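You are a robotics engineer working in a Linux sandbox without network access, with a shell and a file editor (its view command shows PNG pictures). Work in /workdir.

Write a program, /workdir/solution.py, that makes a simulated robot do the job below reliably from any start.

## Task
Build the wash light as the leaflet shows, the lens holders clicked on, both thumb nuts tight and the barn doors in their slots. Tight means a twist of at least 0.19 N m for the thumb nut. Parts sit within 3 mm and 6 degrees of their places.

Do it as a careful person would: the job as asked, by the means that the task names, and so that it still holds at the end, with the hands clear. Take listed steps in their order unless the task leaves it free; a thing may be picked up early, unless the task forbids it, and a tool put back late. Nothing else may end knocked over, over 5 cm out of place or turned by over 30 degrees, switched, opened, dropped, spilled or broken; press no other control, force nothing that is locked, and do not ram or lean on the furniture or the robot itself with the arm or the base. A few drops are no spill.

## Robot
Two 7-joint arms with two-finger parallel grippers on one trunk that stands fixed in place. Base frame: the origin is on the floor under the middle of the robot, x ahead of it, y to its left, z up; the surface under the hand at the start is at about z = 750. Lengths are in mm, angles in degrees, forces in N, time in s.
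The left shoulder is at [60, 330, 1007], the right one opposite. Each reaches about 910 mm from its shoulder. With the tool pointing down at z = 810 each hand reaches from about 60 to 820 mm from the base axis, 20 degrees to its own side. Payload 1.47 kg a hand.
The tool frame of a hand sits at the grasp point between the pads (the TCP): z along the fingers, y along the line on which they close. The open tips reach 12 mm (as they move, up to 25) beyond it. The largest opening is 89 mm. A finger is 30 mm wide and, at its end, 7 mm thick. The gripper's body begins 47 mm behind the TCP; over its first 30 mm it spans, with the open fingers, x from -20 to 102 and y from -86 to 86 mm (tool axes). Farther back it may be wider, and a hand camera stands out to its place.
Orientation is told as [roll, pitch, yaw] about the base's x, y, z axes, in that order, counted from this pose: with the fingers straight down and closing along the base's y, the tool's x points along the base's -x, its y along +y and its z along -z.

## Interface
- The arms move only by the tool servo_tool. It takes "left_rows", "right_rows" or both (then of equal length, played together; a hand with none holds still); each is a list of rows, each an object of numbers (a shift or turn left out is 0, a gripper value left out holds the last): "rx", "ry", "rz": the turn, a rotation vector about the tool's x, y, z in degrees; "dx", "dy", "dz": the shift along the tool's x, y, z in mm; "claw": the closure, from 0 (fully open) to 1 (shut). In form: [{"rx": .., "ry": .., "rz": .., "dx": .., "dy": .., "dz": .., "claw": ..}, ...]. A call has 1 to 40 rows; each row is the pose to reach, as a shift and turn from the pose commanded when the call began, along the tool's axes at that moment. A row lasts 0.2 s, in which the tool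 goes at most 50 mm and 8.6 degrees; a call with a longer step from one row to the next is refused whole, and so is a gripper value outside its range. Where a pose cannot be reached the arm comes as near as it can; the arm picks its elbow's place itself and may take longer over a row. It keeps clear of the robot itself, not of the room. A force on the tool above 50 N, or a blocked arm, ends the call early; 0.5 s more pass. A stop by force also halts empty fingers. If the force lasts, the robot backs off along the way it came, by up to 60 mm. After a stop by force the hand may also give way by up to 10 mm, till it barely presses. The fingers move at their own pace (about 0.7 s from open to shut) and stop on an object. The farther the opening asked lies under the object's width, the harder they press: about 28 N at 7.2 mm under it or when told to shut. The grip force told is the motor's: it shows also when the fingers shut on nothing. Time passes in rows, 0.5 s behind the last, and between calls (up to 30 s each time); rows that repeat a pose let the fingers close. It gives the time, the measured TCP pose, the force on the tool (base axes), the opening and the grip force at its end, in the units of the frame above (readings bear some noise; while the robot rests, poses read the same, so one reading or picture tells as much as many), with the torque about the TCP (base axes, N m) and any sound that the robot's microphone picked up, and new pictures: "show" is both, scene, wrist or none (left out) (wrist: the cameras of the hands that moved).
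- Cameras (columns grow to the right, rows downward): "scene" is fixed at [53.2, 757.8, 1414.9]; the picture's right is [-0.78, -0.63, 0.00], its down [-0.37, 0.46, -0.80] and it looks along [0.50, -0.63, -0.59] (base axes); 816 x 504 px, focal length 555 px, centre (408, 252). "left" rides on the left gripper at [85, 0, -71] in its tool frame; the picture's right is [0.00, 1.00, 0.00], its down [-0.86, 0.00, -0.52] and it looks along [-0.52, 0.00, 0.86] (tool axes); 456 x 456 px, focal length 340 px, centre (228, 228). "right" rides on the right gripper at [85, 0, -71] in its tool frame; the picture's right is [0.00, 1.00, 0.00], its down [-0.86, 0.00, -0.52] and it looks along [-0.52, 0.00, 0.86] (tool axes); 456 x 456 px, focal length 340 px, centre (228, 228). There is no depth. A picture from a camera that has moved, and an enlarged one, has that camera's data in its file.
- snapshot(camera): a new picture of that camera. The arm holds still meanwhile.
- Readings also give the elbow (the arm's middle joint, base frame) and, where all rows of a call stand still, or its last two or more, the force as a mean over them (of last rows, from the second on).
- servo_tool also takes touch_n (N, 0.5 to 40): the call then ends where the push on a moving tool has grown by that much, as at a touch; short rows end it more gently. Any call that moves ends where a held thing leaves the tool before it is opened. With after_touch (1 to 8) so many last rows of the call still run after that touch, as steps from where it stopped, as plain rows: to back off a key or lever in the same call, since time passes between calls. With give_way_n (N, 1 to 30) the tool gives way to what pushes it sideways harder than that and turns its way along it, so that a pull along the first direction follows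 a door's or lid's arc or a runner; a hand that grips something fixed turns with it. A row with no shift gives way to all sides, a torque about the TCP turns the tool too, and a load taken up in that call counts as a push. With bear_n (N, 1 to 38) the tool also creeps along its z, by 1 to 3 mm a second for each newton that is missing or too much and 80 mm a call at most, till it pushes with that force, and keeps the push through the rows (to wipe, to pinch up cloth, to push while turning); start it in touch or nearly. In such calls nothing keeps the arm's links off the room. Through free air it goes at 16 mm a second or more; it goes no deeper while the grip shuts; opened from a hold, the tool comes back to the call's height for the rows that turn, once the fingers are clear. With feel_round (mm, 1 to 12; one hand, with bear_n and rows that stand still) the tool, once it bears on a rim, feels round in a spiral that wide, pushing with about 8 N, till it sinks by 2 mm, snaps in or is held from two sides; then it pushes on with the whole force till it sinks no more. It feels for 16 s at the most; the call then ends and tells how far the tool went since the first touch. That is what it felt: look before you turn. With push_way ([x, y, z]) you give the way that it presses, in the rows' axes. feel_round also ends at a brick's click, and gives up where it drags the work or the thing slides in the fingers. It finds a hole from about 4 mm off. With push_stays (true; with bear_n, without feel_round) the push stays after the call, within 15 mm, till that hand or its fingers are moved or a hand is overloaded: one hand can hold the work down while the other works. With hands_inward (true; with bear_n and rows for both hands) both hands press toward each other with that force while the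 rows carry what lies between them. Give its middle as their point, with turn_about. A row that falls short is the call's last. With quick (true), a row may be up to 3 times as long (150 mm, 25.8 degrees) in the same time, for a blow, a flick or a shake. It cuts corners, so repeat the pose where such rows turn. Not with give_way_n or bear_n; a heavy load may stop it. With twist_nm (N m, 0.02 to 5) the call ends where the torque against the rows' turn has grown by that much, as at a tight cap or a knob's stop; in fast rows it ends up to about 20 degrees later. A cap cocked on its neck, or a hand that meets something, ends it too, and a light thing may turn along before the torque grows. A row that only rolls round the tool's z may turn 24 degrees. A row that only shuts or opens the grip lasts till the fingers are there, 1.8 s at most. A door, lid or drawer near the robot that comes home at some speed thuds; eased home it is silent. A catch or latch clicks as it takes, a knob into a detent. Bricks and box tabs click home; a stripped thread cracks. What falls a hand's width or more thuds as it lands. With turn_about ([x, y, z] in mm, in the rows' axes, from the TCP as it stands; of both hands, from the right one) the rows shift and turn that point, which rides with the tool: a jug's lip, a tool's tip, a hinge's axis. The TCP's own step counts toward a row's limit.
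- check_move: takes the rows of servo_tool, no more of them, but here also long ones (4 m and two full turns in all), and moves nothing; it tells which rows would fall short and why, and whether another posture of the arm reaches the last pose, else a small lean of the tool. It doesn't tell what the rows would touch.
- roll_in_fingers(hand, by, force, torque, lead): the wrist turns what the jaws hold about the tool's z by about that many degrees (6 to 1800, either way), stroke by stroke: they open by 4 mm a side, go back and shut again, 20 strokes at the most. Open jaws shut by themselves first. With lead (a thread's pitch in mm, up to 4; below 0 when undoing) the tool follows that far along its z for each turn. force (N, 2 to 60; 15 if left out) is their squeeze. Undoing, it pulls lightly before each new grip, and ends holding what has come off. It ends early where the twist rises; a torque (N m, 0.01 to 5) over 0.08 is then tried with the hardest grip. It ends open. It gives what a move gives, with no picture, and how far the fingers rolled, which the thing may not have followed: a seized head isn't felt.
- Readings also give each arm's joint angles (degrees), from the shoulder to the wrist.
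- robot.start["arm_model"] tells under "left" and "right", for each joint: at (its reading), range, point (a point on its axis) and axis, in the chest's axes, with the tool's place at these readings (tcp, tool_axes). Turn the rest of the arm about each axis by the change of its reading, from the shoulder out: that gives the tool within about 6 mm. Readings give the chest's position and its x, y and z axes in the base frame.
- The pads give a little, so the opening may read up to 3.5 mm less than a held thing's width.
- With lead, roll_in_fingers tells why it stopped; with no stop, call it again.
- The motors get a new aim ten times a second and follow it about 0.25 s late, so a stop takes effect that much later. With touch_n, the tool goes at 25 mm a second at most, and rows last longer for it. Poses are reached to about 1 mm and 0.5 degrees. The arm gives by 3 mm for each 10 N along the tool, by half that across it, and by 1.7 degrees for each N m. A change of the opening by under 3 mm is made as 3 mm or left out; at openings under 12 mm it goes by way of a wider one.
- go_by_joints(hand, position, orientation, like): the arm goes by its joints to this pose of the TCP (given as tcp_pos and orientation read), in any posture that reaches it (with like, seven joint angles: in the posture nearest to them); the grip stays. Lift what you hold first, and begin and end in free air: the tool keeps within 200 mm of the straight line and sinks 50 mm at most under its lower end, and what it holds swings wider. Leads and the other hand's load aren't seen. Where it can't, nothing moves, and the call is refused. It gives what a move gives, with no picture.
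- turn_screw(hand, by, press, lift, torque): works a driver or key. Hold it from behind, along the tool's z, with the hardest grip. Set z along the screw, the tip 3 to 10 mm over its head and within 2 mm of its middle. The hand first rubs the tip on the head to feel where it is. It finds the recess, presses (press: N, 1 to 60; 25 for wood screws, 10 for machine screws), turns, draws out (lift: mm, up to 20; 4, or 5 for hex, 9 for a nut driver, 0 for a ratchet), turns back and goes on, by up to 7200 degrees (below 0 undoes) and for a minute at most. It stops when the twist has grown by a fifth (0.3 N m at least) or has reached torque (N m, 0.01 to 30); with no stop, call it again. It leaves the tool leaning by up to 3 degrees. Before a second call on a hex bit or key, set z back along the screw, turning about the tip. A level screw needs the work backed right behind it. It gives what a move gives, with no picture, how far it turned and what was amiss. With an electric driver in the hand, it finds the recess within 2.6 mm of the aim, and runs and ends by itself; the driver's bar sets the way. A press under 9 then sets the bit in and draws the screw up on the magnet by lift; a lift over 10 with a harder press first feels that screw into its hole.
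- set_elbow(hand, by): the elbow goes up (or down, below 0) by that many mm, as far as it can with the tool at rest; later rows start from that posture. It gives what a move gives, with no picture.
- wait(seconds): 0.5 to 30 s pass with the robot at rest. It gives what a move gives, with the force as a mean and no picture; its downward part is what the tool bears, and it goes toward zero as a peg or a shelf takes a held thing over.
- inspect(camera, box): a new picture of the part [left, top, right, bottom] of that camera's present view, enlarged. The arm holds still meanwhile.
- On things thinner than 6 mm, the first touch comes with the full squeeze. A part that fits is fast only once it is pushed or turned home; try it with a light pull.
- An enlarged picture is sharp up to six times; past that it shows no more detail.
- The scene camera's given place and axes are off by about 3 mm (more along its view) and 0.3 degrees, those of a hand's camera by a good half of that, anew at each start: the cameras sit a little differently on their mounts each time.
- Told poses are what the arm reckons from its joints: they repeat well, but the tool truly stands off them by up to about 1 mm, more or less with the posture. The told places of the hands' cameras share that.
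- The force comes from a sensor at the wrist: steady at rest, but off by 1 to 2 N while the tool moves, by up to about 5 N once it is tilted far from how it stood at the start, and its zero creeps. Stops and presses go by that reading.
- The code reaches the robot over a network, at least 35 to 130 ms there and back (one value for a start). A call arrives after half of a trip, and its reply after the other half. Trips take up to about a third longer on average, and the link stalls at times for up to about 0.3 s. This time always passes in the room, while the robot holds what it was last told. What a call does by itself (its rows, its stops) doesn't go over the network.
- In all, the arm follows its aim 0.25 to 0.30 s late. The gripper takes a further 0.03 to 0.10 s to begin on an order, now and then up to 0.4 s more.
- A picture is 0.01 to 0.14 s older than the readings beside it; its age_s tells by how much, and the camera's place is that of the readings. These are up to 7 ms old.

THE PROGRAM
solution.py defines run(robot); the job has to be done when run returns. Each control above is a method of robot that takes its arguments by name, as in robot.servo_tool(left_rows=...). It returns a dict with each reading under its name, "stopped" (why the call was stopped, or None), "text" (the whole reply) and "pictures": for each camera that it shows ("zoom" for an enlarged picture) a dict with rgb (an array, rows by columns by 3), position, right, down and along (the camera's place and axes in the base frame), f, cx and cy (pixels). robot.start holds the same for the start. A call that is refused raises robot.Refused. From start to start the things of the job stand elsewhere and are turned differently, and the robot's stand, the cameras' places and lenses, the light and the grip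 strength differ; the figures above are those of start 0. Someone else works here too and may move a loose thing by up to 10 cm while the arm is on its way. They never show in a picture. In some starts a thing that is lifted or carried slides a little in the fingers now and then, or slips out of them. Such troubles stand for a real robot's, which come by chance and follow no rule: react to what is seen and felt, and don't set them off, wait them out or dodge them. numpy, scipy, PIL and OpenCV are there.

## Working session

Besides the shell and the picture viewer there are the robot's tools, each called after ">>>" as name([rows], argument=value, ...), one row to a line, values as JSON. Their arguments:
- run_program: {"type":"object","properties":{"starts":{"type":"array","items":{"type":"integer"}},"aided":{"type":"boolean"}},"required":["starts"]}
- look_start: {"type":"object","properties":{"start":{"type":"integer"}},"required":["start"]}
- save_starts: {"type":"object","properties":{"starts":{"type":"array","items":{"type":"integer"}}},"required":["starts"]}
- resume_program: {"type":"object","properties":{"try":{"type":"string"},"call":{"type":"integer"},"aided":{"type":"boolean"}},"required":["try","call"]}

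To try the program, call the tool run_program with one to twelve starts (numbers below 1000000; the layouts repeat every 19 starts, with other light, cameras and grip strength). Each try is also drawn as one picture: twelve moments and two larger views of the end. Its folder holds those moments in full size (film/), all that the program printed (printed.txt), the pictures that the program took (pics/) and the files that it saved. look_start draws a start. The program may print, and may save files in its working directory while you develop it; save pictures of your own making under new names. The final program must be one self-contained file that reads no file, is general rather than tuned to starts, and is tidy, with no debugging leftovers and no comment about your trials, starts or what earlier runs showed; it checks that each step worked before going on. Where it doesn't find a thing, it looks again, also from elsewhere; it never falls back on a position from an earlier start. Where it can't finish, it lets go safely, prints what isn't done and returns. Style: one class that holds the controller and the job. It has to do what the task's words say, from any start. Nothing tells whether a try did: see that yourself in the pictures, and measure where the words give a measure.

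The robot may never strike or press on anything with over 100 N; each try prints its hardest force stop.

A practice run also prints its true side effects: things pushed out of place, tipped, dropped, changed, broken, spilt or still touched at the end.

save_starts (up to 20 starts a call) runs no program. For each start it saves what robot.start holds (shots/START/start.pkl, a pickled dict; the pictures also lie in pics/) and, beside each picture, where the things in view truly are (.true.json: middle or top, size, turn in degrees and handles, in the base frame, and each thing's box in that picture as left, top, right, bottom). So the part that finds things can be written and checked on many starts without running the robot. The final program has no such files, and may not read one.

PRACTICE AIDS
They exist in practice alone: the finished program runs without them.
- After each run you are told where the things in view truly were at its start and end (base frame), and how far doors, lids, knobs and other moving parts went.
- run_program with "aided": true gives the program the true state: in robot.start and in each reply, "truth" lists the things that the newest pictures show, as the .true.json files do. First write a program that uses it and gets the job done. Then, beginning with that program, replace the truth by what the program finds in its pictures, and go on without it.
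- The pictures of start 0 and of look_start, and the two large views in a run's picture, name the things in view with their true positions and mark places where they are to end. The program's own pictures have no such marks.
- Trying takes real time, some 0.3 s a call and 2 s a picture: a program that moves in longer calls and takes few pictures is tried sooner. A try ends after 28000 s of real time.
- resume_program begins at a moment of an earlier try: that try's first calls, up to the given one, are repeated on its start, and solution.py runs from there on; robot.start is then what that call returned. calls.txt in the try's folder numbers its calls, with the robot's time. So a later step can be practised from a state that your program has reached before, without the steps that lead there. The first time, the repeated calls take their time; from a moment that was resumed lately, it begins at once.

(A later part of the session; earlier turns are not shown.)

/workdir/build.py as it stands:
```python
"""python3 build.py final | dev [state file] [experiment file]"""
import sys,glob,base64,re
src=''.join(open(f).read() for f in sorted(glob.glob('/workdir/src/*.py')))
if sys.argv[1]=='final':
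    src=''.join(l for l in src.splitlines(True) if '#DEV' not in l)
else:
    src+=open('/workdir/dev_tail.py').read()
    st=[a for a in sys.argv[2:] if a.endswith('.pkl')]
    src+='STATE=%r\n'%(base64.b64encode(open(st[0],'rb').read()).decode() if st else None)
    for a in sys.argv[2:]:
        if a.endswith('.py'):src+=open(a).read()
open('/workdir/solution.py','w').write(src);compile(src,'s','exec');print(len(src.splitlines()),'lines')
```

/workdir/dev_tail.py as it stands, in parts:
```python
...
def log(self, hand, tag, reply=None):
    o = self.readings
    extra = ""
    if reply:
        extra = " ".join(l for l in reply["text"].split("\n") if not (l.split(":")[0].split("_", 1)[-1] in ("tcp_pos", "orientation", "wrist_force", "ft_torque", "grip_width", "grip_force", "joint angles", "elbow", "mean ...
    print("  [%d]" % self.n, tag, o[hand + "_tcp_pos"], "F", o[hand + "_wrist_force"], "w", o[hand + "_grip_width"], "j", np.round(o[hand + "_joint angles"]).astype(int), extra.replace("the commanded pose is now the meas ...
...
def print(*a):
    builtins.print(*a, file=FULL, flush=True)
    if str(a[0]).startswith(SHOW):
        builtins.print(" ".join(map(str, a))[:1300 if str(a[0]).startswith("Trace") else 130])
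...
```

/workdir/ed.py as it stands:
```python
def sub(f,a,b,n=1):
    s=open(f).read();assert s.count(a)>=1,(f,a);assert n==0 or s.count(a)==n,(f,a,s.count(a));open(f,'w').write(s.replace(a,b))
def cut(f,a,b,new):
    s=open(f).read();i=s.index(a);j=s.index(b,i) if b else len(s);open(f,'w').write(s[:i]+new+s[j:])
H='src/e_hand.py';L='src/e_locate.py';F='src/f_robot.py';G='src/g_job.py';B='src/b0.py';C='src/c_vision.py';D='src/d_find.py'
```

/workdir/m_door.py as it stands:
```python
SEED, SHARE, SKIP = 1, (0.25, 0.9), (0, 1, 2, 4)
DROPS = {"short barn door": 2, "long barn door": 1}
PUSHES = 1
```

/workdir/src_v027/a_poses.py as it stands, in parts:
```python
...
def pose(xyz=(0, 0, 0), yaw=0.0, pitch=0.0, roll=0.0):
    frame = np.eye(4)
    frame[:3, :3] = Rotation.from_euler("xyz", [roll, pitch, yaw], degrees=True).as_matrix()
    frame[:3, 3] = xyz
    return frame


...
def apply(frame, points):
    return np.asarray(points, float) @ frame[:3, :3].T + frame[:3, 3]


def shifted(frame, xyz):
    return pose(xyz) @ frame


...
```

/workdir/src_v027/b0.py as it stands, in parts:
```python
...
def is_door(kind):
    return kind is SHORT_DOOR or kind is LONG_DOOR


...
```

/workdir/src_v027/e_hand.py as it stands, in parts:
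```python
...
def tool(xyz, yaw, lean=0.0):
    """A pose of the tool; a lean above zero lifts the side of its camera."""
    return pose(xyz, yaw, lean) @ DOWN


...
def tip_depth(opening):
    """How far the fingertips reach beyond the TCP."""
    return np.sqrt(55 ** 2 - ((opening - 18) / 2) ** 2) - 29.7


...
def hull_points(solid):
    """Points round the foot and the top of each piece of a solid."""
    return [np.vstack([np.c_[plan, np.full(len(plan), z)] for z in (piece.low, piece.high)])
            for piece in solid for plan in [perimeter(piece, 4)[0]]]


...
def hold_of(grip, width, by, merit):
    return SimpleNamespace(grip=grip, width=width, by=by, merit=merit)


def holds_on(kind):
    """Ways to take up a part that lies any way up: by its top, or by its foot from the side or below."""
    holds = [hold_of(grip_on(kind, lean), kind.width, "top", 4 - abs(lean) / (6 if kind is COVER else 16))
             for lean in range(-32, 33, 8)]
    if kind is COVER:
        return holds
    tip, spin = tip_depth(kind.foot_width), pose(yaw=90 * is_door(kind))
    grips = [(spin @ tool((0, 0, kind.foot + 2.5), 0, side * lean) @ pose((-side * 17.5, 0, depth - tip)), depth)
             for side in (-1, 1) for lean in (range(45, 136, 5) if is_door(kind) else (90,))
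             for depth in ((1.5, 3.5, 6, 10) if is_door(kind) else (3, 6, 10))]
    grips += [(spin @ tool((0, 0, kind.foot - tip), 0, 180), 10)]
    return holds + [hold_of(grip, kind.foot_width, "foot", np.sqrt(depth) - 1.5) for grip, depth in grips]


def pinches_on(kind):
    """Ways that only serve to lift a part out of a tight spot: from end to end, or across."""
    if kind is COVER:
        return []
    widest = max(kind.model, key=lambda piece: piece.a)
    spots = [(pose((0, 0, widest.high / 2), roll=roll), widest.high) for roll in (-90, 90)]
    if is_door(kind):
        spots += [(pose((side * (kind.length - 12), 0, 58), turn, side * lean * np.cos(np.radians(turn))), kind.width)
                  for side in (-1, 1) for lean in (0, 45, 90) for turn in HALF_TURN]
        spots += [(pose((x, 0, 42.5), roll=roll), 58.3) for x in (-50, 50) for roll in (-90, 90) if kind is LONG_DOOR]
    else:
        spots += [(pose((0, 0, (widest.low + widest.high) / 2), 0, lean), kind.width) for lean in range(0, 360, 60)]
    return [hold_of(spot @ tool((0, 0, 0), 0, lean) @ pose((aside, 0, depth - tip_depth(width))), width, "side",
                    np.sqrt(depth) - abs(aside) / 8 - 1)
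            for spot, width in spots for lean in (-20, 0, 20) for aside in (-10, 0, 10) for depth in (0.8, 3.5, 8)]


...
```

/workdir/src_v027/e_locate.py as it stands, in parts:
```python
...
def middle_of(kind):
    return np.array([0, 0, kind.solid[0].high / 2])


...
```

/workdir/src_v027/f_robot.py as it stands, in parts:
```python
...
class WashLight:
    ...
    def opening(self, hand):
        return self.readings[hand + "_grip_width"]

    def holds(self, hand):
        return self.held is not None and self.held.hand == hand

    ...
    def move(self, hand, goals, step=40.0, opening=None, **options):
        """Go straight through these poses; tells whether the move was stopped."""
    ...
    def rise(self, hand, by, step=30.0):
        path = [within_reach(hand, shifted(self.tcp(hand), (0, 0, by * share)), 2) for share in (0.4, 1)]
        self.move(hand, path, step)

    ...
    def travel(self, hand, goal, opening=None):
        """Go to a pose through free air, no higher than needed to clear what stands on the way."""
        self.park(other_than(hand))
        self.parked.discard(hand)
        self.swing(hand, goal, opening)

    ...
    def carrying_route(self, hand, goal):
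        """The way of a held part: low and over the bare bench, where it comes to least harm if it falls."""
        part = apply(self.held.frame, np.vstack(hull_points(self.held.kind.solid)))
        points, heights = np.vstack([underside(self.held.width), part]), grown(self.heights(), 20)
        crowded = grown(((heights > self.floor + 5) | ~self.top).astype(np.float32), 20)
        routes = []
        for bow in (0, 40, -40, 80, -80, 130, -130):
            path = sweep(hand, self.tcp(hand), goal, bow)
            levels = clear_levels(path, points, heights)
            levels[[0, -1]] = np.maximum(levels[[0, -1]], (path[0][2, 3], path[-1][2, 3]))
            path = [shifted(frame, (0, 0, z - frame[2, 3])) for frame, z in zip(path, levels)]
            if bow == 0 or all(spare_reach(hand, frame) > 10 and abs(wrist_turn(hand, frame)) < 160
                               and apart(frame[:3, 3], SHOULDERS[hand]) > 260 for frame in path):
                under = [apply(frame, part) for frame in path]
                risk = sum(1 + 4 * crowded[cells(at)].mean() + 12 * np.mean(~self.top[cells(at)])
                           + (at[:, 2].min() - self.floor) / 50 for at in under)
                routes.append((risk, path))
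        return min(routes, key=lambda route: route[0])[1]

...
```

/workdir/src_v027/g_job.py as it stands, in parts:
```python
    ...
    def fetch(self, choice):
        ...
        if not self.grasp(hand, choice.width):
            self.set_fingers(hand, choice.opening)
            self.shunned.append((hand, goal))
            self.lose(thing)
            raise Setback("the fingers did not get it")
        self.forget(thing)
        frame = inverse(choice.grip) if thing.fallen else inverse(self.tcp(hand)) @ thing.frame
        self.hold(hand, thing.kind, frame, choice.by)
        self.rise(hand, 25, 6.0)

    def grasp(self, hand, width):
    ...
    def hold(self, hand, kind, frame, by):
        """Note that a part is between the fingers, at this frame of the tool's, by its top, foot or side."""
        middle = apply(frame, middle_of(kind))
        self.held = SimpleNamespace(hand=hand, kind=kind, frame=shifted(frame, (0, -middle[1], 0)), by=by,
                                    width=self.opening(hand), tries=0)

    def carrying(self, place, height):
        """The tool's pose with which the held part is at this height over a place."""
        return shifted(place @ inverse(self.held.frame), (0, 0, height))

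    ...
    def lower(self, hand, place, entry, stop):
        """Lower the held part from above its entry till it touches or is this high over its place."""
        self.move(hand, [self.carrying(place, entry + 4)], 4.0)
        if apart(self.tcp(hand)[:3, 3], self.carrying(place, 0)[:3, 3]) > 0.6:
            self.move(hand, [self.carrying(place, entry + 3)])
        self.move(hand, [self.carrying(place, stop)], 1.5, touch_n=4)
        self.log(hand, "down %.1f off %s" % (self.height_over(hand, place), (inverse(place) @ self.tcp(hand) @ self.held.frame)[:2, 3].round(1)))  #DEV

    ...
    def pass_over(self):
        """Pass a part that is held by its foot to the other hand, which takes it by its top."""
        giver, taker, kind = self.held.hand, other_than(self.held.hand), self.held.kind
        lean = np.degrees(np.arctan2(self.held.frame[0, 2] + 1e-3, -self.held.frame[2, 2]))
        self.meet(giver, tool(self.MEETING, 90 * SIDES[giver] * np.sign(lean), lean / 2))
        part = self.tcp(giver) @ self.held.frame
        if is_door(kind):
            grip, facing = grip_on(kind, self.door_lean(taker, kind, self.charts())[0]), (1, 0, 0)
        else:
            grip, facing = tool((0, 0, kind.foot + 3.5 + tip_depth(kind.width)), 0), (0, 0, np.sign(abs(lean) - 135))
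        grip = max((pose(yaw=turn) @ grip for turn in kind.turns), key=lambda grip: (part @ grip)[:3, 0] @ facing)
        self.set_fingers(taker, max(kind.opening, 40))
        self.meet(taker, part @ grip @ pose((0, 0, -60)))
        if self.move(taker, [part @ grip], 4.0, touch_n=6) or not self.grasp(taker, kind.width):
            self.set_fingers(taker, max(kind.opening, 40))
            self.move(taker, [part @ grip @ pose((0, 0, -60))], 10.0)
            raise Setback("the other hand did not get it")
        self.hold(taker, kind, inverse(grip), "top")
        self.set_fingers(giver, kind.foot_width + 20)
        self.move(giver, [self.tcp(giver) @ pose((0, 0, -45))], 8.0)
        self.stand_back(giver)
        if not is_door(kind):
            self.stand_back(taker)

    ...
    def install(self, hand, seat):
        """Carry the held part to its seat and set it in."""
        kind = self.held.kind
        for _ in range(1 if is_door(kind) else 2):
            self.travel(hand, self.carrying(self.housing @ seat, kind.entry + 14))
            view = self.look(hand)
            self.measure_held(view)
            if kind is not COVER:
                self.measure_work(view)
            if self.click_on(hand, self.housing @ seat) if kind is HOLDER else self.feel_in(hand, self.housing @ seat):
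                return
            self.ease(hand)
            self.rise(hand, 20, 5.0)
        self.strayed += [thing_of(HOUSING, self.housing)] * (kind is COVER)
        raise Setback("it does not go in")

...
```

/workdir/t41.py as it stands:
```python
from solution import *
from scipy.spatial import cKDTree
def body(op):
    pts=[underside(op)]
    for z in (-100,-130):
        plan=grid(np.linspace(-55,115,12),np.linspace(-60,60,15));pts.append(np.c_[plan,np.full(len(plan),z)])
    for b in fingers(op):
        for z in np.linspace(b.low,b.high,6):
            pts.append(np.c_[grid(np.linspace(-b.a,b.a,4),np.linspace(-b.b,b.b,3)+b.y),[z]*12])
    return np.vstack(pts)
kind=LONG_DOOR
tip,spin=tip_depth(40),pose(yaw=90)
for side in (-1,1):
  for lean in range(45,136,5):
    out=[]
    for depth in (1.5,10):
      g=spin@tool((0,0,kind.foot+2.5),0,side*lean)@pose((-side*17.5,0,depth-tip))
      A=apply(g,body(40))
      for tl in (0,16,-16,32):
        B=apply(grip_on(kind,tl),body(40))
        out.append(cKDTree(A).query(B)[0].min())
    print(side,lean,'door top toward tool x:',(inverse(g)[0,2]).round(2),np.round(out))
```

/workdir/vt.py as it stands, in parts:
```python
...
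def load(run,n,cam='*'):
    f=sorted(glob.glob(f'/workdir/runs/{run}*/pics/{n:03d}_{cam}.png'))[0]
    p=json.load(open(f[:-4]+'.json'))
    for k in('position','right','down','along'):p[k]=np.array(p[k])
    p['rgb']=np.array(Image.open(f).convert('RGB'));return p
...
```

```bash
cd /workdir && sed -i 's/^from solution import \*/from solution import *\nfrom builtins import print/' t41.py && python3 t41.py
```

```text
-1 45 door top toward tool x: -0.71 [4. 0. 1. 1. 1. 1. 1. 2.]
-1 50 door top toward tool x: -0.77 [3. 2. 2. 1. 5. 2. 1. 2.]
-1 55 door top toward tool x: -0.82 [6. 3. 2. 3. 4. 4. 3. 3.]
-1 60 door top toward tool x: -0.87 [3. 4. 3. 4. 7. 5. 3. 4.]
-1 65 door top toward tool x: -0.91 [14. 11.  3.  8. 14.  8.  2.  2.]
-1 70 door top toward tool x: -0.94 [22. 21.  9. 14. 22. 18. 11. 11.]
-1 75 door top toward tool x: -0.97 [25. 23. 15. 21. 25. 24. 17. 22.]
-1 80 door top toward tool x: -0.98 [28. 26. 22. 28. 28. 26. 23. 28.]
-1 85 door top toward tool x: -1.0 [31. 29. 29. 31. 31. 29. 29. 31.]
-1 90 door top toward tool x: -1.0 [34. 32. 32. 34. 33. 31. 31. 33.]
-1 95 door top toward tool x: -1.0 [36. 34. 34. 36. 34. 33. 33. 35.]
-1 100 door top toward tool x: -0.98 [37. 35. 35. 37. 34. 32. 32. 34.]
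-1 105 door top toward tool x: -0.97 [38. 36. 36. 38. 33. 31. 31. 33.]
-1 110 door top toward tool x: -0.94 [38. 36. 36. 38. 32. 30. 30. 32.]
-1 115 door top toward tool x: -0.91 [37. 36. 36. 38. 31. 29. 29. 31.]
-1 120 door top toward tool x: -0.87 [37. 36. 36. 37. 30. 29. 29. 31.]
-1 125 door top toward tool x: -0.82 [37. 35. 35. 37. 30. 28. 28. 30.]
-1 130 door top toward tool x: -0.77 [37. 35. 35. 37. 29. 28. 28. 29.]
-1 135 door top toward tool x: -0.71 [36. 35. 35. 37. 28. 27. 27. 29.]
1 45 door top toward tool x: 0.71 [1. 1. 1. 1. 1. 1. 1. 1.]
1 50 door top toward tool x: 0.77 [2. 1. 1. 1. 2. 2. 1. 1.]
1 55 door top toward tool x: 0.82 [2. 2. 1. 1. 1. 1. 1. 1.]
1 60 door top toward tool x: 0.87 [3. 2. 2. 1. 0. 1. 0. 1.]
1 65 door top toward tool x: 0.91 [1. 1. 2. 1. 1. 1. 1. 1.]
1 70 door top toward tool x: 0.94 [1. 1. 2. 1. 2. 1. 1. 1.]
1 75 door top toward tool x: 0.97 [2. 1. 1. 2. 3. 1. 1. 1.]
1 80 door top toward tool x: 0.98 [2. 1. 2. 1. 2. 1. 1. 2.]
1 85 door top toward tool x: 1.0 [6. 2. 2. 2. 4. 2. 2. 2.]
1 90 door top toward tool x: 1.0 [9. 6. 4. 4. 2. 3. 1. 1.]
1 95 door top toward tool x: 1.0 [16. 10.  2.  3. 11.  9.  2.  2.]
1 100 door top toward tool x: 0.98 [22. 16.  3.  8. 21. 14.  2.  6.]
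1 105 door top toward tool x: 0.97 [29. 23. 10. 15. 27. 21.  7. 13.]
1 110 door top toward tool x: 0.94 [37. 31. 16. 22. 32. 28. 14. 20.]
1 115 door top toward tool x: 0.91 [37. 36. 25. 31. 31. 29. 20. 27.]
1 120 door top toward tool x: 0.87 [37. 36. 34. 37. 30. 29. 28. 31.]
1 125 door top toward tool x: 0.82 [37. 35. 35. 37. 30. 28. 28. 30.]
1 130 door top toward tool x: 0.77 [37. 35. 35. 37. 29. 28. 28. 29.]
1 135 door top toward tool x: 0.71 [36. 35. 35. 37. 28. 27. 27. 29.]
```

```bash
cd /workdir && cat > t42.py <<'EOF'
import pickle,glob,numpy as np
for f in sorted(glob.glob('runs/*/log.pkl')):
    try:L=pickle.load(open(f,'rb'))
    except Exception as e:continue
    for n,c,arg,r in L:
        if c=='servo_tool' and arg.get('touch_n')==6:
            h=[k for k in arg if k.endswith('rows')][0][:-5];o='left' if h=='right' else 'right'
            if r[h+'_tcp_pos'][2]>950 and np.linalg.norm(np.subtract(r[o+'_tcp_pos'],(400,0,1030)))<12:
                print(f[5:-8],n,'giver',o,round(r[o+'_grip_width']),np.round(r[o+'_orientation']),'taker',np.round(r[h+'_orientation']),(r['stopped'] or '')[:110])
EOF
python3 t42.py
```

```text
Traceback (most recent call last):
  File "/workdir/t42.py", line 5, in <module>
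    for n,c,arg,r in L:
        ^^^^^^^^^
ValueError: too many values to unpack (expected 4)
```

```bash
cd /workdir && sed -i 's/    for n,c,arg,r in L:/    for n,c,arg,r in [l for l in L if len(l)==4]:/' t42.py && python3 t42.py
```

```text
020_start23 151 giver left 40 [ 0. 45. 90.] taker [-45.   0. 180.] 
020_start26 150 giver left 40 [  0. -45. -90.] taker [-45.   0. 180.] 
020_start26 291 giver left 40 [  0. -45. -90.] taker [-48.  17. 162.] 
021_start20 98 giver right 40 [  0. -38.  90.] taker [ 37.   0. 180.] 
021_start20 194 giver right 40 [  0.  45. -90.] taker [  45.    0. -180.] 
021_start20 266 giver left 40 [  0. -45. -90.] taker [ -45.    0. -179.] 
021_start23 142 giver left 40 [-0. 45. 90.] taker [ -45.    0. -180.] 
021_start26 205 giver right 40 [  0.  45. -90.] taker [ 44.   0. 180.] 
021_start29 140 giver left 40 [  0. -45. -90.] taker [ -45.   -0. -180.] 
021_start29 240 giver left 40 [ -0. -45. -90.] taker [-45.  -0. 180.] 
022_start21 219 giver right 27 [ -0.  45. -90.] taker [ -0. -45. -90.] 
022_start21 283 giver right 27 [ 36.  90. -54.] taker [-124.   90.  -34.] 
022_start25 248 giver left 27 [-43.  90.  47.] taker [  5.  90. -85.] 
022_start28 356 giver left 16 [ -0. -45. -90.] taker [  0. -46.  90.] 
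022_start31 394 giver right 15 [  0. -45.  90.] taker [ -0. -45. -90.] 
023_start30 427 giver left 40 [  0. -45. -91.] taker [-47.  17. 162.] 
025_start50 226 giver left 15 [  0. -45. -90.] taker [ -0. -45.  90.] 
```

```bash
cd /workdir && python3 - <<'EOF'
from ed import *
cut(H,"    tip, spin = tip_depth(kind.foot_width), pose(yaw=90 * is_door(kind))","def pinches_on",'''    tip, spin = tip_depth(kind.foot_width), pose(yaw=90 * is_door(kind))
    leans, depths = (range(45, 136, 5), (1.5, 3.5, 6, 10)) if is_door(kind) else ((90,), (3, 6, 10))
    for side, lean, depth in itertools.product((-1, 1), leans, depths):
        grip = spin @ tool((0, 0, kind.foot + 2.5), 0, side * lean) @ pose((-side * 17.5, 0, depth - tip))
        top_is_free = lean >= (90 if side > 0 else 75)  # so that the other hand can get at it
        holds.append(hold_of(grip, kind.foot_width, "foot" if top_is_free else "side", np.sqrt(depth) - 1.5))
    return holds + [hold_of(spin @ tool((0, 0, kind.foot - tip), 0, 180), kind.foot_width, "foot", 1.7)]


''')
sub(F,'''        part = apply(self.held.frame, np.vstack(hull_points(self.held.kind.solid)))
        points, heights''','''        part = apply(self.held.frame, np.vstack(hull_points(self.held.kind.solid))) + (0, 0, self.held.sag)
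        points, heights''')
sub(G,'''        """Note that a part is between the fingers, at this frame of the tool's, by its top, foot or side."""
        middle = apply(frame, middle_of(kind))
        self.held = SimpleNamespace(hand=hand, kind=kind, frame=shifted(frame, (0, -middle[1], 0)), by=by,
                                    width=self.opening(hand), tries=0)
''','''        """Note that a part is between the fingers, at this frame of the tool's, by its top, foot or side.

        A part that reaches far into the fingers can slide far down in them; its sag is the room left for that."""
        middle, width = apply(frame, middle_of(kind)), self.opening(hand)
        depth = tip_depth(width) - apply(frame, np.vstack(hull_points(kind.solid)))[:, 2].min()
        self.held = SimpleNamespace(hand=hand, kind=kind, frame=shifted(frame, (0, -middle[1], 0)), by=by,
                                    width=width, sag=float(np.clip(depth - 12, 0, 16)), tries=0)
''')
sub(G,"        self.rise(hand, 25, 6.0)\n","        self.rise(hand, 25 + 1.5 * self.held.sag, 6.0)\n")
sub(G,'''        self.move(hand, [self.carrying(place, entry + 4)], 4.0)
''','''        if self.move(hand, [self.carrying(place, entry + 4)], 4.0, touch_n=6):
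            return
''')
sub(G,"self.carrying(self.housing @ seat, kind.entry + 14))","self.carrying(self.housing @ seat, kind.entry + 14 + self.held.sag))")
sub(G,'''            self.move(taker, [part @ grip @ pose((0, 0, -60))], 10.0)
''','''            self.move(taker, [part @ grip @ pose((0, 0, -60))], 10.0)
            self.held.by = "side"
''')
EOF
grep -n "def pinches_on" -B22 src/e_hand.py | head -40; grep -n "put_down" -A10 src/g_job.py | sed -n 1,14p
```

```text
71-    return tool((0, 0, tips + 5 / np.cos(slope)), 0, lean) @ pose((0, 0, 5 - tip))
72-
73-
74-def hold_of(grip, width, by, merit):
75-    return SimpleNamespace(grip=grip, width=width, by=by, merit=merit)
76-
77-
78-def holds_on(kind):
79-    """Ways to take up a part that lies any way up: by its top, or by its foot from the side or below."""
80-    holds = [hold_of(grip_on(kind, lean), kind.width, "top", 4 - abs(lean) / (6 if kind is COVER else 16))
81-             for lean in range(-32, 33, 8)]
82-    if kind is COVER:
83-        return holds
84-    tip, spin = tip_depth(kind.foot_width), pose(yaw=90 * is_door(kind))
85-    leans, depths = (range(45, 136, 5), (1.5, 3.5, 6, 10)) if is_door(kind) else ((90,), (3, 6, 10))
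86-    for side, lean, depth in itertools.product((-1, 1), leans, depths):
87-        grip = spin @ tool((0, 0, kind.foot + 2.5), 0, side * lean) @ pose((-side * 17.5, 0, depth - tip))
88-        top_is_free = lean >= (90 if side > 0 else 75)  # so that the other hand can get at it
89-        holds.append(hold_of(grip, kind.foot_width, "foot" if top_is_free else "side", np.sqrt(depth) - 1.5))
90-    return holds + [hold_of(spin @ tool((0, 0, kind.foot - tip), 0, 180), kind.foot_width, "foot", 1.7)]
91-
92-
93:def pinches_on(kind):
155:    def put_down(self):
156-        """Stand or lay the held part on the bench."""
157-        held, hand = self.held, self.held.hand
158-        place = self.free_place(hand)
159-        self.travel(hand, self.carrying(place, 25))
160-        self.lower(hand, place, 12, -15)
161-        thing = thing_of(held.kind, shifted(place, np.r_[(self.tcp(hand) @ held.frame - place)[:2, 3], 0]))
162-        (self.loose if held.by == "top" and not is_door(held.kind) else self.strayed).append(thing)
163-        self.release(hand)
164-
165-    # ------------------------------------------------------------ setting a fallen part right
--
433:        self.put_down()
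434-
```

```bash
cd /workdir && python3 - <<'EOF'
from ed import *
sub(G,"        self.travel(hand, self.carrying(place, 25))\n","        self.travel(hand, self.carrying(place, 25 + held.sag))\n")
EOF
sed -i 's/^PUSHES = 1/PUSHES = 0/; s/^SEED, SHARE, SKIP = 1,/SEED, SHARE, SKIP = 2,/' m_door.py && python3 build.py dev m_door.py e4.py
```

```text
2111 lines
```

>>> run_program(starts=[30,35,46,54], aided=true)

```text
start 30: the program ran to its end; ended at 737 s after 284 calls; force stops 0; side effects: none; picture: runs/031_start30/film.png
truly, at the start (base frame, mm): wash light housing middle [632.0, -5.0, 800.0], turned -178.0 degrees; frosted lens middle [470.0, -357.0, 758.0], turned 148.0 degrees; frosted lens middle [578.0, -153.0, 758.0], turned 113.0 degrees; frosted lens middle [380.0, -313.0, 758.0], turned 69.0 degrees; frosted lens middle [440.0, -212.0, 758.0], turned 91.0 degrees; front cover middle [735.0, 399.0, 774.0], turned -17.0 degrees; cover spacer middle [444.0, 77.0, 765.0], turned 64.0 degrees; cover spacer middle [556.0, 213.0, 765.0], turned 158.0 degrees; long barn door middle [687.0, -237.0, 800.0], turned -86.0 degrees; long barn door middle [647.0, -241.0, 800.0], turned -86.0 degrees; short barn door middle [606.0, -244.0, 800.0], turned -86.0 degrees; short barn door middle [566.0, -247.0, 800.0], turned -86.0 degrees; lens holder middle [459.0, 318.0, 760.0], turned 6.0 degrees; lens holder middle [401.0, 159.0, 760.0], turned 35.0 degrees; lens holder middle [503.0, 409.0, 760.0], turned 179.0 degrees; lens holder middle [500.0, 112.0, 760.0], turned 1.0 degrees
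truly, at the end (base frame, mm): wash light housing middle [605.0, 3.0, 800.0], turned -178.0 degrees; frosted lens middle [470.0, -357.0, 758.0], turned 148.0 degrees; frosted lens middle [578.0, -153.0, 758.0], turned 113.0 degrees; frosted lens middle [380.0, -313.0, 758.0], turned 69.0 degrees; frosted lens middle [440.0, -212.0, 758.0], turned 91.0 degrees; front cover middle [605.0, 14.0, 823.0], turned -178.0 degrees; cover spacer middle [444.0, 77.0, 765.0], turned 64.0 degrees; cover spacer middle [556.0, 213.0, 765.0], turned 158.0 degrees; long barn door middle [606.0, -42.0, 869.0], turned 2.0 degrees; long barn door middle [603.0, 72.0, 869.0], turned 1.0 degrees; short barn door middle [693.0, 16.0, 869.0], turned 92.0 degrees; short barn door middle [519.0, 11.0, 869.0], turned -88.0 degrees; lens holder middle [459.0, 318.0, 760.0], turned 6.0 degrees; lens holder middle [401.0, 159.0, 760.0], turned 35.0 degrees; lens holder middle [503.0, 409.0, 760.0], turned 179.0 degrees; lens holder middle [500.0, 112.0, 760.0], turned 1.0 degrees
DROP 76 short barn door share 0.51 in housing frame [ -9. 184. 115.]
   [77] servo_tool stopped=None heard=thud
Trying again: it slipped out of the fingers.
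  search short barn door [ 631. -151.  902.]
  noted short barn door [ 633. -173.  786.] tilt 11
take up short barn door ('right', 'side', 4.1, 2, 18, 'slant', 11)
take up short barn door ('right', 'side', 2.5, 2, 18, 'slant', 24)
DROP 111 long barn door share 0.76 in housing frame [-47.  58. 185.]
   [112] servo_tool stopped=None heard=thud
Trying again: it slipped out of the fingers.
  search long barn door [646. -21. 971.]
  noted long barn door [635. -75. 810.] tilt 87
take up short barn door None
take up short barn door ('right', 'top', 19.2, 2, 18, 'slant', 11)
Trying again: it is not where it was.
  search short barn door [ 633. -173.  786.]
  noted short barn door [ 660. -172.  761.] tilt 88
take up long barn door ('right', 'side', 5.3, 58, 74, 'slant', 33)
  search long barn door [420. -61. 779.]
  noted long barn door [426. -58. 750.] tilt 91
take up short barn door ('right', 'side', 7.5, 72, 88, 'slant', 8)
  search short barn door [ 601. -419.  768.]
  noted short barn door [ 599. -423.  751.] tilt 92
take up long barn door ('left', 'foot', 16.9, 40, 56, 'slant', 1)
  shown [ 0.31  0.15 -1.74 -0.11  0.11] 0.96 270
take up short barn door ('right', 'foot', 17.6, 40, 56, 'slant', 2)
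  TRUE held short barn door [-1.4  1.   1. ] tilt 45 45
  shown [-1.49 -1.17  0.42  0.27  0.05] 0.92 179
The wash light is built.
peak MB 238 limit (-1, -1)

start 35: the program ran to its end; ended at 912 s after 356 calls; force stops 0; side effects: none; picture: runs/031_start35/film.png
truly, at the start (base frame, mm): wash light housing middle [428.0, -40.0, 800.0], turned 87.0 degrees; frosted lens middle [404.0, -232.0, 758.0], turned 59.0 degrees; frosted lens middle [343.0, -207.0, 758.0], turned -99.0 degrees; frosted lens middle [586.0, -185.0, 758.0], turned -114.0 degrees; frosted lens middle [558.0, -67.0, 758.0], turned 179.0 degrees; front cover middle [588.0, 309.0, 774.0], turned -114.0 degrees; cover spacer middle [343.0, 149.0, 765.0], turned 119.0 degrees; cover spacer middle [583.0, 50.0, 765.0], turned 15.0 degrees; long barn door middle [582.0, -376.0, 800.0], turned -85.0 degrees; long barn door middle [542.0, -380.0, 800.0], turned -85.0 degrees; short barn door middle [501.0, -384.0, 800.0], turned -85.0 degrees; short barn door middle [461.0, -387.0, 800.0], turned -85.0 degrees; lens holder middle [309.0, 65.0, 760.0], turned 28.0 degrees; lens holder middle [270.0, -125.0, 760.0], turned 80.0 degrees; lens holder middle [420.0, 239.0, 760.0], turned 79.0 degrees; lens holder middle [354.0, 218.0, 760.0], turned -49.0 degrees
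truly, at the end (base frame, mm): wash light housing middle [428.0, -40.0, 800.0], turned 87.0 degrees; frosted lens middle [403.0, -233.0, 758.0], turned 59.0 degrees; frosted lens middle [343.0, -207.0, 758.0], turned -99.0 degrees; frosted lens middle [573.0, -193.0, 758.0], turned -128.0 degrees; frosted lens middle [558.0, -67.0, 758.0], turned 179.0 degrees; front cover middle [439.0, -41.0, 823.0], turned 87.0 degrees; cover spacer middle [343.0, 149.0, 765.0], turned 119.0 degrees; cover spacer middle [583.0, 50.0, 765.0], turned 15.0 degrees; long barn door middle [382.0, -38.0, 869.0], turned -93.0 degrees; long barn door middle [497.0, -43.0, 869.0], turned 87.0 degrees; short barn door middle [444.0, 45.0, 869.0], turned 178.0 degrees; short barn door middle [436.0, -127.0, 869.0], turned -2.0 degrees; lens holder middle [309.0, 65.0, 760.0], turned 28.0 degrees; lens holder middle [270.0, -125.0, 760.0], turned 80.0 degrees; lens holder middle [420.0, 239.0, 760.0], turned 79.0 degrees; lens holder middle [354.0, 218.0, 760.0], turned -49.0 degrees
  TRUE held front cover [-0.5 -0.   3.6] tilt 0 0
DROP 74 long barn door share 0.72 in housing frame [-101. -223.   31.]
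Trying again: it slipped out of the fingers.
  search long barn door [ 645. -134.  832.]
  noted long barn door [ 615. -144.  760.] tilt 77
take up long barn door ('right', 'side', 8.3, 40, 56, 'slant', 17)
  search long barn door [601. 180. 771.]
  noted long barn door [602. 186. 752.] tilt 92
take up long barn door ('left', 'foot', 17.6, 40, 56, 'slant', 2)
  shown [-0.19  0.86 -0.51  0.   -0.42] 0.95 265
DROP 155 short barn door share 0.71 in housing frame [-203.  -37.   59.]
Trying again: it slipped out of the fingers.
  search short barn door [ 467. -227.  845.]
  noted short barn door [ 447. -210.  762.] tilt 87
take up short barn door ('right', 'foot', 13.6, 40, 56, 'slant', 10)
   [172] servo_tool stopped=stopped in row 3 (right hand): the held thing left the tool; the commanded pose is now the measured on
Trying again: it slipped out of the fingers.
  search short barn door [ 448. -210.  774.]
  noted short barn door [ 453. -207.  761.] tilt 77
take up short barn door ('right', 'side', 4.5, 72, 88, 'slant', 14)
  search short barn door [580. 160. 753.]
  noted short barn door [580. 161. 751.] tilt 92
take up short barn door ('left', 'foot', 17.6, 40, 56, 'slant', 2)
  shown [-0.29  1.02 -0.7   0.45  0.25] 0.93 181
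  TRUE held long barn door [0.2 0.5 5.1] tilt 0 0
Trying again: it does not go in.
  TRUE held long barn door [0.2 0.4 5.3] tilt 45 45
  shown [0.17 1.48 4.5  0.08 0.11] 0.95 262
DROP 298 short barn door share 0.49 in housing frame [-146. -218.   35.]
Trying again: it slipped out of the fingers.
  search short barn door [ 654. -176.  832.]
  noted short barn door [ 623. -163.  752.] tilt 91
take up short barn door ('right', 'foot', 17.3, 40, 56, 'slant', 1)
  shown [-0.35 -0.19  0.23 -0.02 -0.03] 0.94 183
The wash light is built.
peak MB 242 limit (-1, -1)

start 46: the program ran to its end; ended at 401 s after 146 calls; force stops 0; side effects: none; picture: runs/031_start46/film.png
truly, at the start (base frame, mm): wash light housing middle [565.0, -62.0, 800.0], turned 90.0 degrees; frosted lens middle [442.0, -364.0, 758.0], turned -148.0 degrees; frosted lens middle [459.0, -206.0, 758.0], turned -101.0 degrees; frosted lens middle [309.0, 110.0, 758.0], turned -156.0 degrees; frosted lens middle [372.0, -121.0, 758.0], turned 176.0 degrees; front cover middle [592.0, 280.0, 774.0], turned 104.0 degrees; cover spacer middle [328.0, -28.0, 765.0], turned -44.0 degrees; cover spacer middle [409.0, -52.0, 765.0], turned -5.0 degrees; long barn door middle [639.0, -291.0, 800.0], turned -89.0 degrees; long barn door middle [599.0, -292.0, 800.0], turned -89.0 degrees; short barn door middle [557.0, -292.0, 800.0], turned -89.0 degrees; short barn door middle [517.0, -293.0, 800.0], turned -89.0 degrees; lens holder middle [269.0, 242.0, 760.0], turned -45.0 degrees; lens holder middle [439.0, 273.0, 760.0], turned -90.0 degrees; lens holder middle [563.0, 98.0, 760.0], turned -70.0 degrees; lens holder middle [425.0, 147.0, 760.0], turned 28.0 degrees
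truly, at the end (base frame, mm): wash light housing middle [565.0, -62.0, 800.0], turned 90.0 degrees; frosted lens middle [442.0, -364.0, 758.0], turned -148.0 degrees; frosted lens middle [459.0, -206.0, 758.0], turned -101.0 degrees; frosted lens middle [309.0, 110.0, 758.0], turned -156.0 degrees; frosted lens middle [372.0, -121.0, 758.0], turned 176.0 degrees; front cover middle [576.0, -62.0, 823.0], turned 90.0 degrees; cover spacer middle [328.0, -28.0, 765.0], turned -44.0 degrees; cover spacer middle [409.0, -52.0, 765.0], turned -5.0 degrees; long barn door middle [639.0, -291.0, 800.0], turned -89.0 degrees; long barn door middle [672.0, -137.0, 752.0], turned 90.0 degrees; short barn door middle [557.0, -292.0, 800.0], turned -89.0 degrees; short barn door middle [517.0, -293.0, 800.0], turned -89.0 degrees; lens holder middle [269.0, 242.0, 760.0], turned -45.0 degrees; lens holder middle [439.0, 273.0, 760.0], turned -90.0 degrees; lens holder middle [563.0, 98.0, 760.0], turned -70.0 degrees; lens holder middle [425.0, 147.0, 760.0], turned 28.0 degrees
DROP 70 long barn door share 0.71 in housing frame [ -98. -128.  113.]
Trying again: it slipped out of the fingers.
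  search long barn door [ 700. -152.  909.]
  noted long barn door [ 673. -136.  752.] tilt 91
take up long barn door None
Trying again: no hand can get at the long barn door.
  search long barn door [ 673. -136.  752.]
  noted long barn door [ 673. -136.  751.] tilt 91
take up long barn door None
Trying again: no hand can get at the long barn door.
  search long barn door [ 673. -136.  751.]
  noted long barn door [ 673. -136.  751.] tilt 91
take up long barn door None
Trying again: no hand can get at the long barn door.
  search long barn door [ 673. -136.  751.]
  noted long barn door [ 673. -136.  752.] tilt 91
take up long barn door None
Trying again: no hand can get at the long barn door.
  search long barn door [ 673. -136.  752.]
  noted long barn door [ 673. -136.  751.] tilt 91
take up long barn door None
Trying again: no hand can get at the long barn door.
  search long barn door [ 673. -136.  751.]
  noted long barn door [ 673. -136.  751.] tilt 91
take up long barn door None
Trying again: no hand can get at the long barn door.
  search long barn door [ 673. -136.  751.]
  noted long barn door [ 673. -136.  752.] tilt 92
Not done: long barn door not built in, long barn door not built in, short barn door not built in, short barn door not built in
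peak MB 245 limit (-1, -1)

start 54: the program ran to its end; ended at 781 s after 316 calls; force stops 0; side effects: none; picture: runs/031_start54/film.png
truly, at the start (base frame, mm): wash light housing middle [428.0, -40.0, 800.0], turned 87.0 degrees; frosted lens middle [404.0, -232.0, 758.0], turned 59.0 degrees; frosted lens middle [343.0, -207.0, 758.0], turned -99.0 degrees; frosted lens middle [586.0, -185.0, 758.0], turned -114.0 degrees; frosted lens middle [558.0, -67.0, 758.0], turned 179.0 degrees; front cover middle [588.0, 309.0, 774.0], turned -114.0 degrees; cover spacer middle [343.0, 149.0, 765.0], turned 119.0 degrees; cover spacer middle [583.0, 50.0, 765.0], turned 15.0 degrees; long barn door middle [582.0, -376.0, 800.0], turned -85.0 degrees; long barn door middle [542.0, -380.0, 800.0], turned -85.0 degrees; short barn door middle [501.0, -384.0, 800.0], turned -85.0 degrees; short barn door middle [461.0, -387.0, 800.0], turned -85.0 degrees; lens holder middle [309.0, 65.0, 760.0], turned 28.0 degrees; lens holder middle [270.0, -125.0, 760.0], turned 80.0 degrees; lens holder middle [420.0, 239.0, 760.0], turned 79.0 degrees; lens holder middle [354.0, 218.0, 760.0], turned -49.0 degrees
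truly, at the end (base frame, mm): wash light housing middle [428.0, -40.0, 800.0], turned 88.0 degrees; frosted lens middle [404.0, -232.0, 758.0], turned 59.0 degrees; frosted lens middle [343.0, -207.0, 758.0], turned -99.0 degrees; frosted lens middle [577.0, -190.0, 758.0], turned -120.0 degrees; frosted lens middle [558.0, -67.0, 758.0], turned 179.0 degrees; front cover middle [438.0, -41.0, 823.0], turned 88.0 degrees; cover spacer middle [343.0, 149.0, 765.0], turned 119.0 degrees; cover spacer middle [583.0, 50.0, 765.0], turned 15.0 degrees; long barn door middle [380.0, -38.0, 869.0], turned 88.0 degrees; long barn door middle [496.0, -43.0, 869.0], turned 88.0 degrees; short barn door middle [435.0, -127.0, 869.0], turned -2.0 degrees; short barn door middle [442.0, 45.0, 869.0], turned 178.0 degrees; lens holder middle [309.0, 65.0, 760.0], turned 28.0 degrees; lens holder middle [270.0, -125.0, 760.0], turned 80.0 degrees; lens holder middle [354.0, 218.0, 760.0], turned -49.0 degrees; thumb nut middle [307.0, -349.0, 760.0], turned 59.0 degrees
DROP 75 long barn door share 0.71 in housing frame [-100. -225.   30.]
Trying again: it slipped out of the fingers.
  search long barn door [ 644. -134.  832.]
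  noted long barn door [ 616. -145.  760.] tilt 76
take up long barn door ('right', 'side', 8.4, 40, 56, 'slant', 17)
  search long barn door [600. 180. 771.]
  noted long barn door [602. 185. 752.] tilt 92
take up long barn door ('left', 'foot', 17.6, 40, 56, 'slant', 2)
  shown [-0.48  1.63 -0.23 -0.03  0.08] 0.94 264
DROP 157 short barn door share 0.60 in housing frame [-233.  -42.   61.]
Trying again: it slipped out of the fingers.
  search short barn door [ 469. -256.  847.]
  noted short barn door [ 448. -247.  760.] tilt 75
take up short barn door ('left', 'side', 8.3, 40, 56, 'slant', 20)
take up short barn door ('left', 'side', 7.6, 40, 56, 'slant', 20)
DROP 195 short barn door share 0.83 in housing frame [-134.  -96.   89.]
   [196] servo_tool stopped=None heard=thud
Trying again: it slipped out of the fingers.
  search short barn door [ 511. -164.  911.]
  noted short barn door [ 512. -151.  782.] tilt 30
take up short barn door ('right', 'foot', 17.7, 40, 56, 'slant', 0)
  shown [-0.43 -0.98  0.77 -0.29 -0.24] 0.93 175
take up short barn door ('right', 'side', 5.2, 40, 47, 'slant', 15)
  search short barn door [600. 180. 778.]
  noted short barn door [610. 183. 752.] tilt 91
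take up short barn door ('left', 'foot', 17.6, 40, 56, 'slant', 1)
  shown [-0.27  1.14 -0.81  0.28  0.25] 0.93 181
The wash light is built.
peak MB 239 limit (-1, -1)
```

View /workdir/runs/031_start46/film.png

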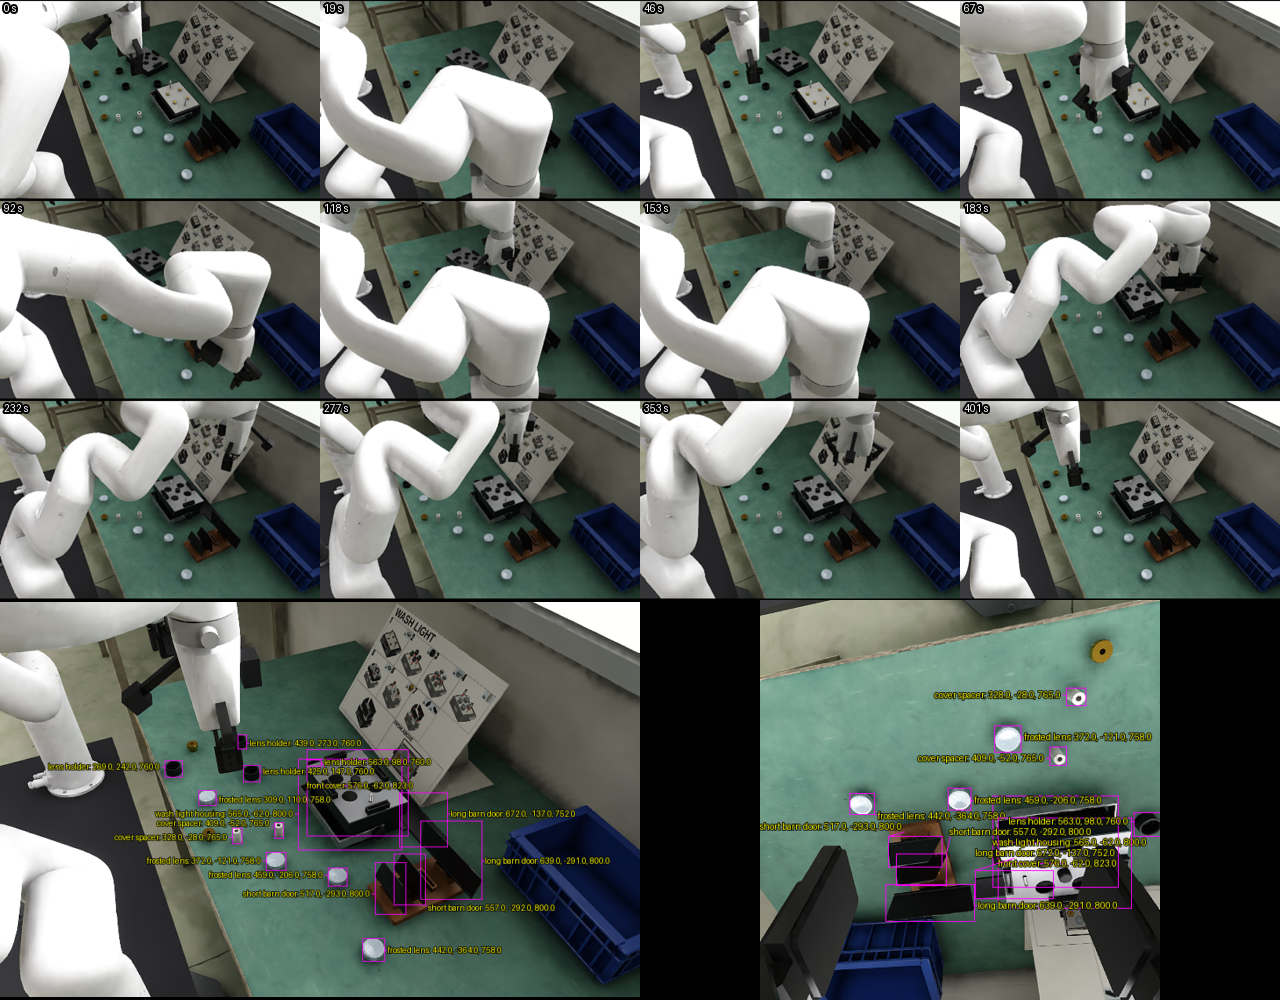

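```bash
cd /workdir && ls runs/031_start46 runs/031_start46/film; cat off.py; cat t37.py t40.py | head -60
```

```text
runs/031_start46:
calls.txt
film
film.png
full.txt
log.pkl
pics
printed.txt
solution.py
state_00.pkl
state_01.pkl
state_b102.pkl
state_b112.pkl
state_b122.pkl
state_b132.pkl
state_b72.pkl
state_b82.pkl
state_b92.pkl

runs/031_start46/film:
00_0s.png
01_19s.png
02_46s.png
03_67s.png
04_92s.png
05_118s.png
06_153s.png
07_183s.png
08_232s.png
09_277s.png
10_353s.png
11_401s.png
import json,glob,pickle,os,time
from PIL import Image
src=''.join(open(f).read() for f in sorted(glob.glob('/workdir/'+os.environ.get('SRC','src')+'/*.py')))
exec(src)
np.set_printoptions(precision=2,suppress=True,linewidth=200)
CAM=np.eye(4);CAM[:3]=np.array([[0,1,0],[-.8565,0,-.516],[-.516,0,.8565],[85,0,-71]]).T
def lf(f,w=89,corr=np.eye(4)):
    p=json.load(open(f[:-4]+'.json'));cam=np.eye(4);cam[:3]=np.stack([p['right'],p['down'],p['along'],p['position']],1)
    rgb=np.array(Image.open(f).convert('RGB'))
    v=SimpleNamespace(camera=cam@corr,f=p['f'],centre=np.array([p['cx'],p['cy']]),rgb=rgb,smooth=cv2.GaussianBlur(rgb.astype(np.float32),(0,0),.6),colours=None)
    v.tcp=cam@inverse(CAM);v.bench=bench_colour(v.smooth);v.open=finger_mask(v,v.tcp,w)
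    if v.bench is None:v.bench=np.array([80,120,100.])
    return v
def lv(run,n,w=89,corr=np.eye(4)):
    return lf(sorted(glob.glob(f'/workdir/runs/{run}*/pics/{n:03d}_*.png'))[0],w,corr)
def resid(model,frame,view,blockers=(),gap=1.5):
    f=edge_profiles(model,frame,view,list(blockers),1.5,gap)
    if not f:return np.zeros((0,3)),np.zeros(0)
    o,w=edge_peaks(f)
    w=w*np.exp(-.5*(o/(.7*f.scale[:,None]))**2);i=w.argmax(1);k=np.arange(len(i));r=o[k,i]/f.scale;r[w[k,i]<.3]=np.nan
    return f.points,r
def draw(model,frame,view,k=2,blockers=(),im=None):
    if im is None:im=cv2.resize(view.rgb,None,fx=k,fy=k,interpolation=cv2.INTER_CUBIC)
    P,r=resid(model,frame,view,blockers)
    for p,e in zip(project(view,apply(frame,P))[0],r):cv2.circle(im,tuple(int(v) for v in p*k),1,(0,255,0) if abs(e)<.25 else (255,255,0) if abs(e)<.6 else (255,0,0),-1)
    return im
def truth(d):
    T=[]
    for t in pickle.load(open(d+'/truth.pkl','rb')):
        if not any(t['name']==u['name'] and apart(t['centre'],u['centre'])<3 for u in T):T.append(t)
    return T
def save(ims,name,cols):
    h=max(i.shape[0] for i in ims);w=max(i.shape[1] for i in ims);W=np.zeros((h*((len(ims)+cols-1)//cols),w*cols,3),np.uint8)
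    for k,i in enumerate(ims):W[k//cols*h:k//cols*h+i.shape[0],k%cols*w:k%cols*w+i.shape[1]]=i
    Image.fromarray(W).save('/workdir/pics/'+name+'.png')
class Replay:
    """feeds a logged run back to the program"""
    Refused=ValueError
    def __init__(s,d):
        s.d=glob.glob('/workdir/runs/'+d+'*')[0];s.log=pickle.load(open(s.d+'/log.pkl','rb'));s.i=0
        s.files=[f for f in sorted(glob.glob(s.d+'/pics/*.png')) if '/000_' not in f];s.k=0;s.start=dict(s.log[0][3])
        n=sum(len(l[3]['pictures']) for l in s.log[1:]);s.files=s.files[len(s.files)-n:];s.pic={}
        for l in s.log[1:]:
            for c in l[3]['pictures']:s.pic[l[0]]=s.files[s.k];s.k+=1
    def reply(s,l):
        r=dict(l[3]);r['pictures']={c:dict(p,rgb=np.array(Image.open(s.pic[l[0]]).convert('RGB'))) for c,p in r['pictures'].items()};return r
    def at(s,n):return next(l for l in s.log if l[0]==n)
    def __getattr__(s,name):
        def f(**a):
            s.i+=1
            if s.i>=len(s.log) or s.log[s.i][1]!=name:raise SystemExit('replay ends at %d (%s)'%(s.i,name))
            return s.reply(s.log[s.i])
        return f
    def view(s,n,w):
        l=s.at(n);r=s.reply(l);[w.readings.update(m[3]) for m in s.log if m[0]<=n];h=next(iter(r['pictures']))
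        w.play=lambda *a,**k:r;v=w.look(h);del w.play;v.rgb=r['pictures'][h]['rgb'];return v
    def world(s,k):
        import zlib
        w=WashLight(SimpleNamespace(start=pickle.load(open('/workdir/shots/0/start.pkl','rb'))));w.log=lambda *a:0;t=pickle.loads(zlib.decompress(open(s.d+'/state_%s.pkl'%(k if isinstance(k,str) else '%02d'%k),'rb').read()));K={k.name:k for k in(HOUSING,COVER,RACK,HOLDER,LENS,SPACER,NUT,SHORT_DOOR,LONG_DOOR)}
        w.mounts,w.housing,w.rack,w.top,w.ground=t['mounts'],t['housing'],t['rack'],t['top'],t['ground'].astype(np.float32)
        w.loose=[thing_of(K[n],f,K.get(b[0]) if b else None) for n,f,*b in t['loose']];w.built=[(K[n],f) for n,f in t['built']];w.steps=[[(K[n],f) for n,f in st] for st in t['steps']];return w
def case(run,name):
    import zlib
    r=Replay(run);w=r.world(name);t=pickle.loads(zlib.decompress(open(r.d+'/state_%s.pkl'%name,'rb').read()))
    K={k.name:k for k in(HOUSING,COVER,RACK,HOLDER,LENS,SPACER,NUT,SHORT_DOOR,LONG_DOOR)}
    kind=K[t['kind']];views=[r.view(n,w) for n in t['ns']]
    T=[u for n in t['ns'] for u in r.at(n)[3]['truth'] if kind.name.split()[-1] in u['name'] and (kind is not LENS or 'holder' not in u['name']) and (not is_door(kind) or kind.name==u['name'])]
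    return SimpleNamespace(r=r,w=w,kind=kind,spot=t['spot'],views=views,T=sorted(T,key=lambda u:apart(u['centre'],t['spot'])),name=run[-2:]+name)
def cases(pat):
    return [(f.split('/')[-2],f[-6:-4]) for f in sorted(glob.glob('/workdir/runs/'+pat+'*/state_d*.pkl'))]
def crop(v,p,half,size=228):
    c=project(v,np.array(p,float))[0];M=np.array([[size/2/half,0,size/2-c[0]*size/2/half],[0,size/2/half,size/2-c[1]*size/2/half]])
    return cv2.warpAffine(v.rgb,M,(size,size),flags=cv2.INTER_CUBIC)
from off import *
import sys
r=Replay(sys.argv[1]);P=np.array(eval(sys.argv[2]),float);rd=dict(r.log[0][3]);out=[]
def tcp(h):
    ro,pi,ya=rd[h+'_orientation'];return pose(rd[h+'_tcp_pos'],ya,pi,ro)@DOWN
for n,c,a,rep in r.log[1:int(sys.argv[3])]:
    for h in SIDES:
        if c=='servo_tool' and h+'_rows' in a:
            t0=tcp(h);best=1e9
            for row in a[h+'_rows']:
                m=np.eye(4);m[:3,:3]=Rotation.from_rotvec([row.get(k,0) for k in('rx','ry','rz')],degrees=True).as_matrix();m[:3,3]=[row.get(k,0) for k in('dx','dy','dz')]
                pts=apply(t0@m,underside(round(rd[h+'_grip_width'])));best=min(best,np.linalg.norm(pts-P,axis=1).min())
            out.append((round(best,1),n,h))
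    rd.update(rep)
print(sorted(out)[:8])
import pickle,glob,numpy as np,re
out=[]
for d in sorted(glob.glob('runs/02[4-8]_*/log.pkl')):
    L=pickle.load(open(d,'rb'))
    for i in range(2,len(L)-2):
        n,c,a,r=L[i]
        if c!='servo_tool':continue
        h=[k for k in a if k.endswith('rows')][0][:-5];rows=a[h+'_rows']
        if rows==[{'claw':1.0}] and 1<r[h+'_grip_width']<3 and r[h+'_tcp_pos'][2]<845:
            f0=L[i-1][3][h+'_wrist_force'];f1=L[i+1][3][h+'_wrist_force'];t0=L[i-1][3][h+'_ft_torque'];t1=L[i+1][3][h+'_ft_torque']
            out.append((round(f1[2]-f0[2],1),np.round(np.subtract(t1,t0),2).tolist(),d[5:-8],n))
out.sort();print(len(out));print(*out[:12],sep='\n');print(np.percentile([o[0] for o in out],[0,10,50,90,100]));print([o for o in out if o[2]=='028_start111'])
```

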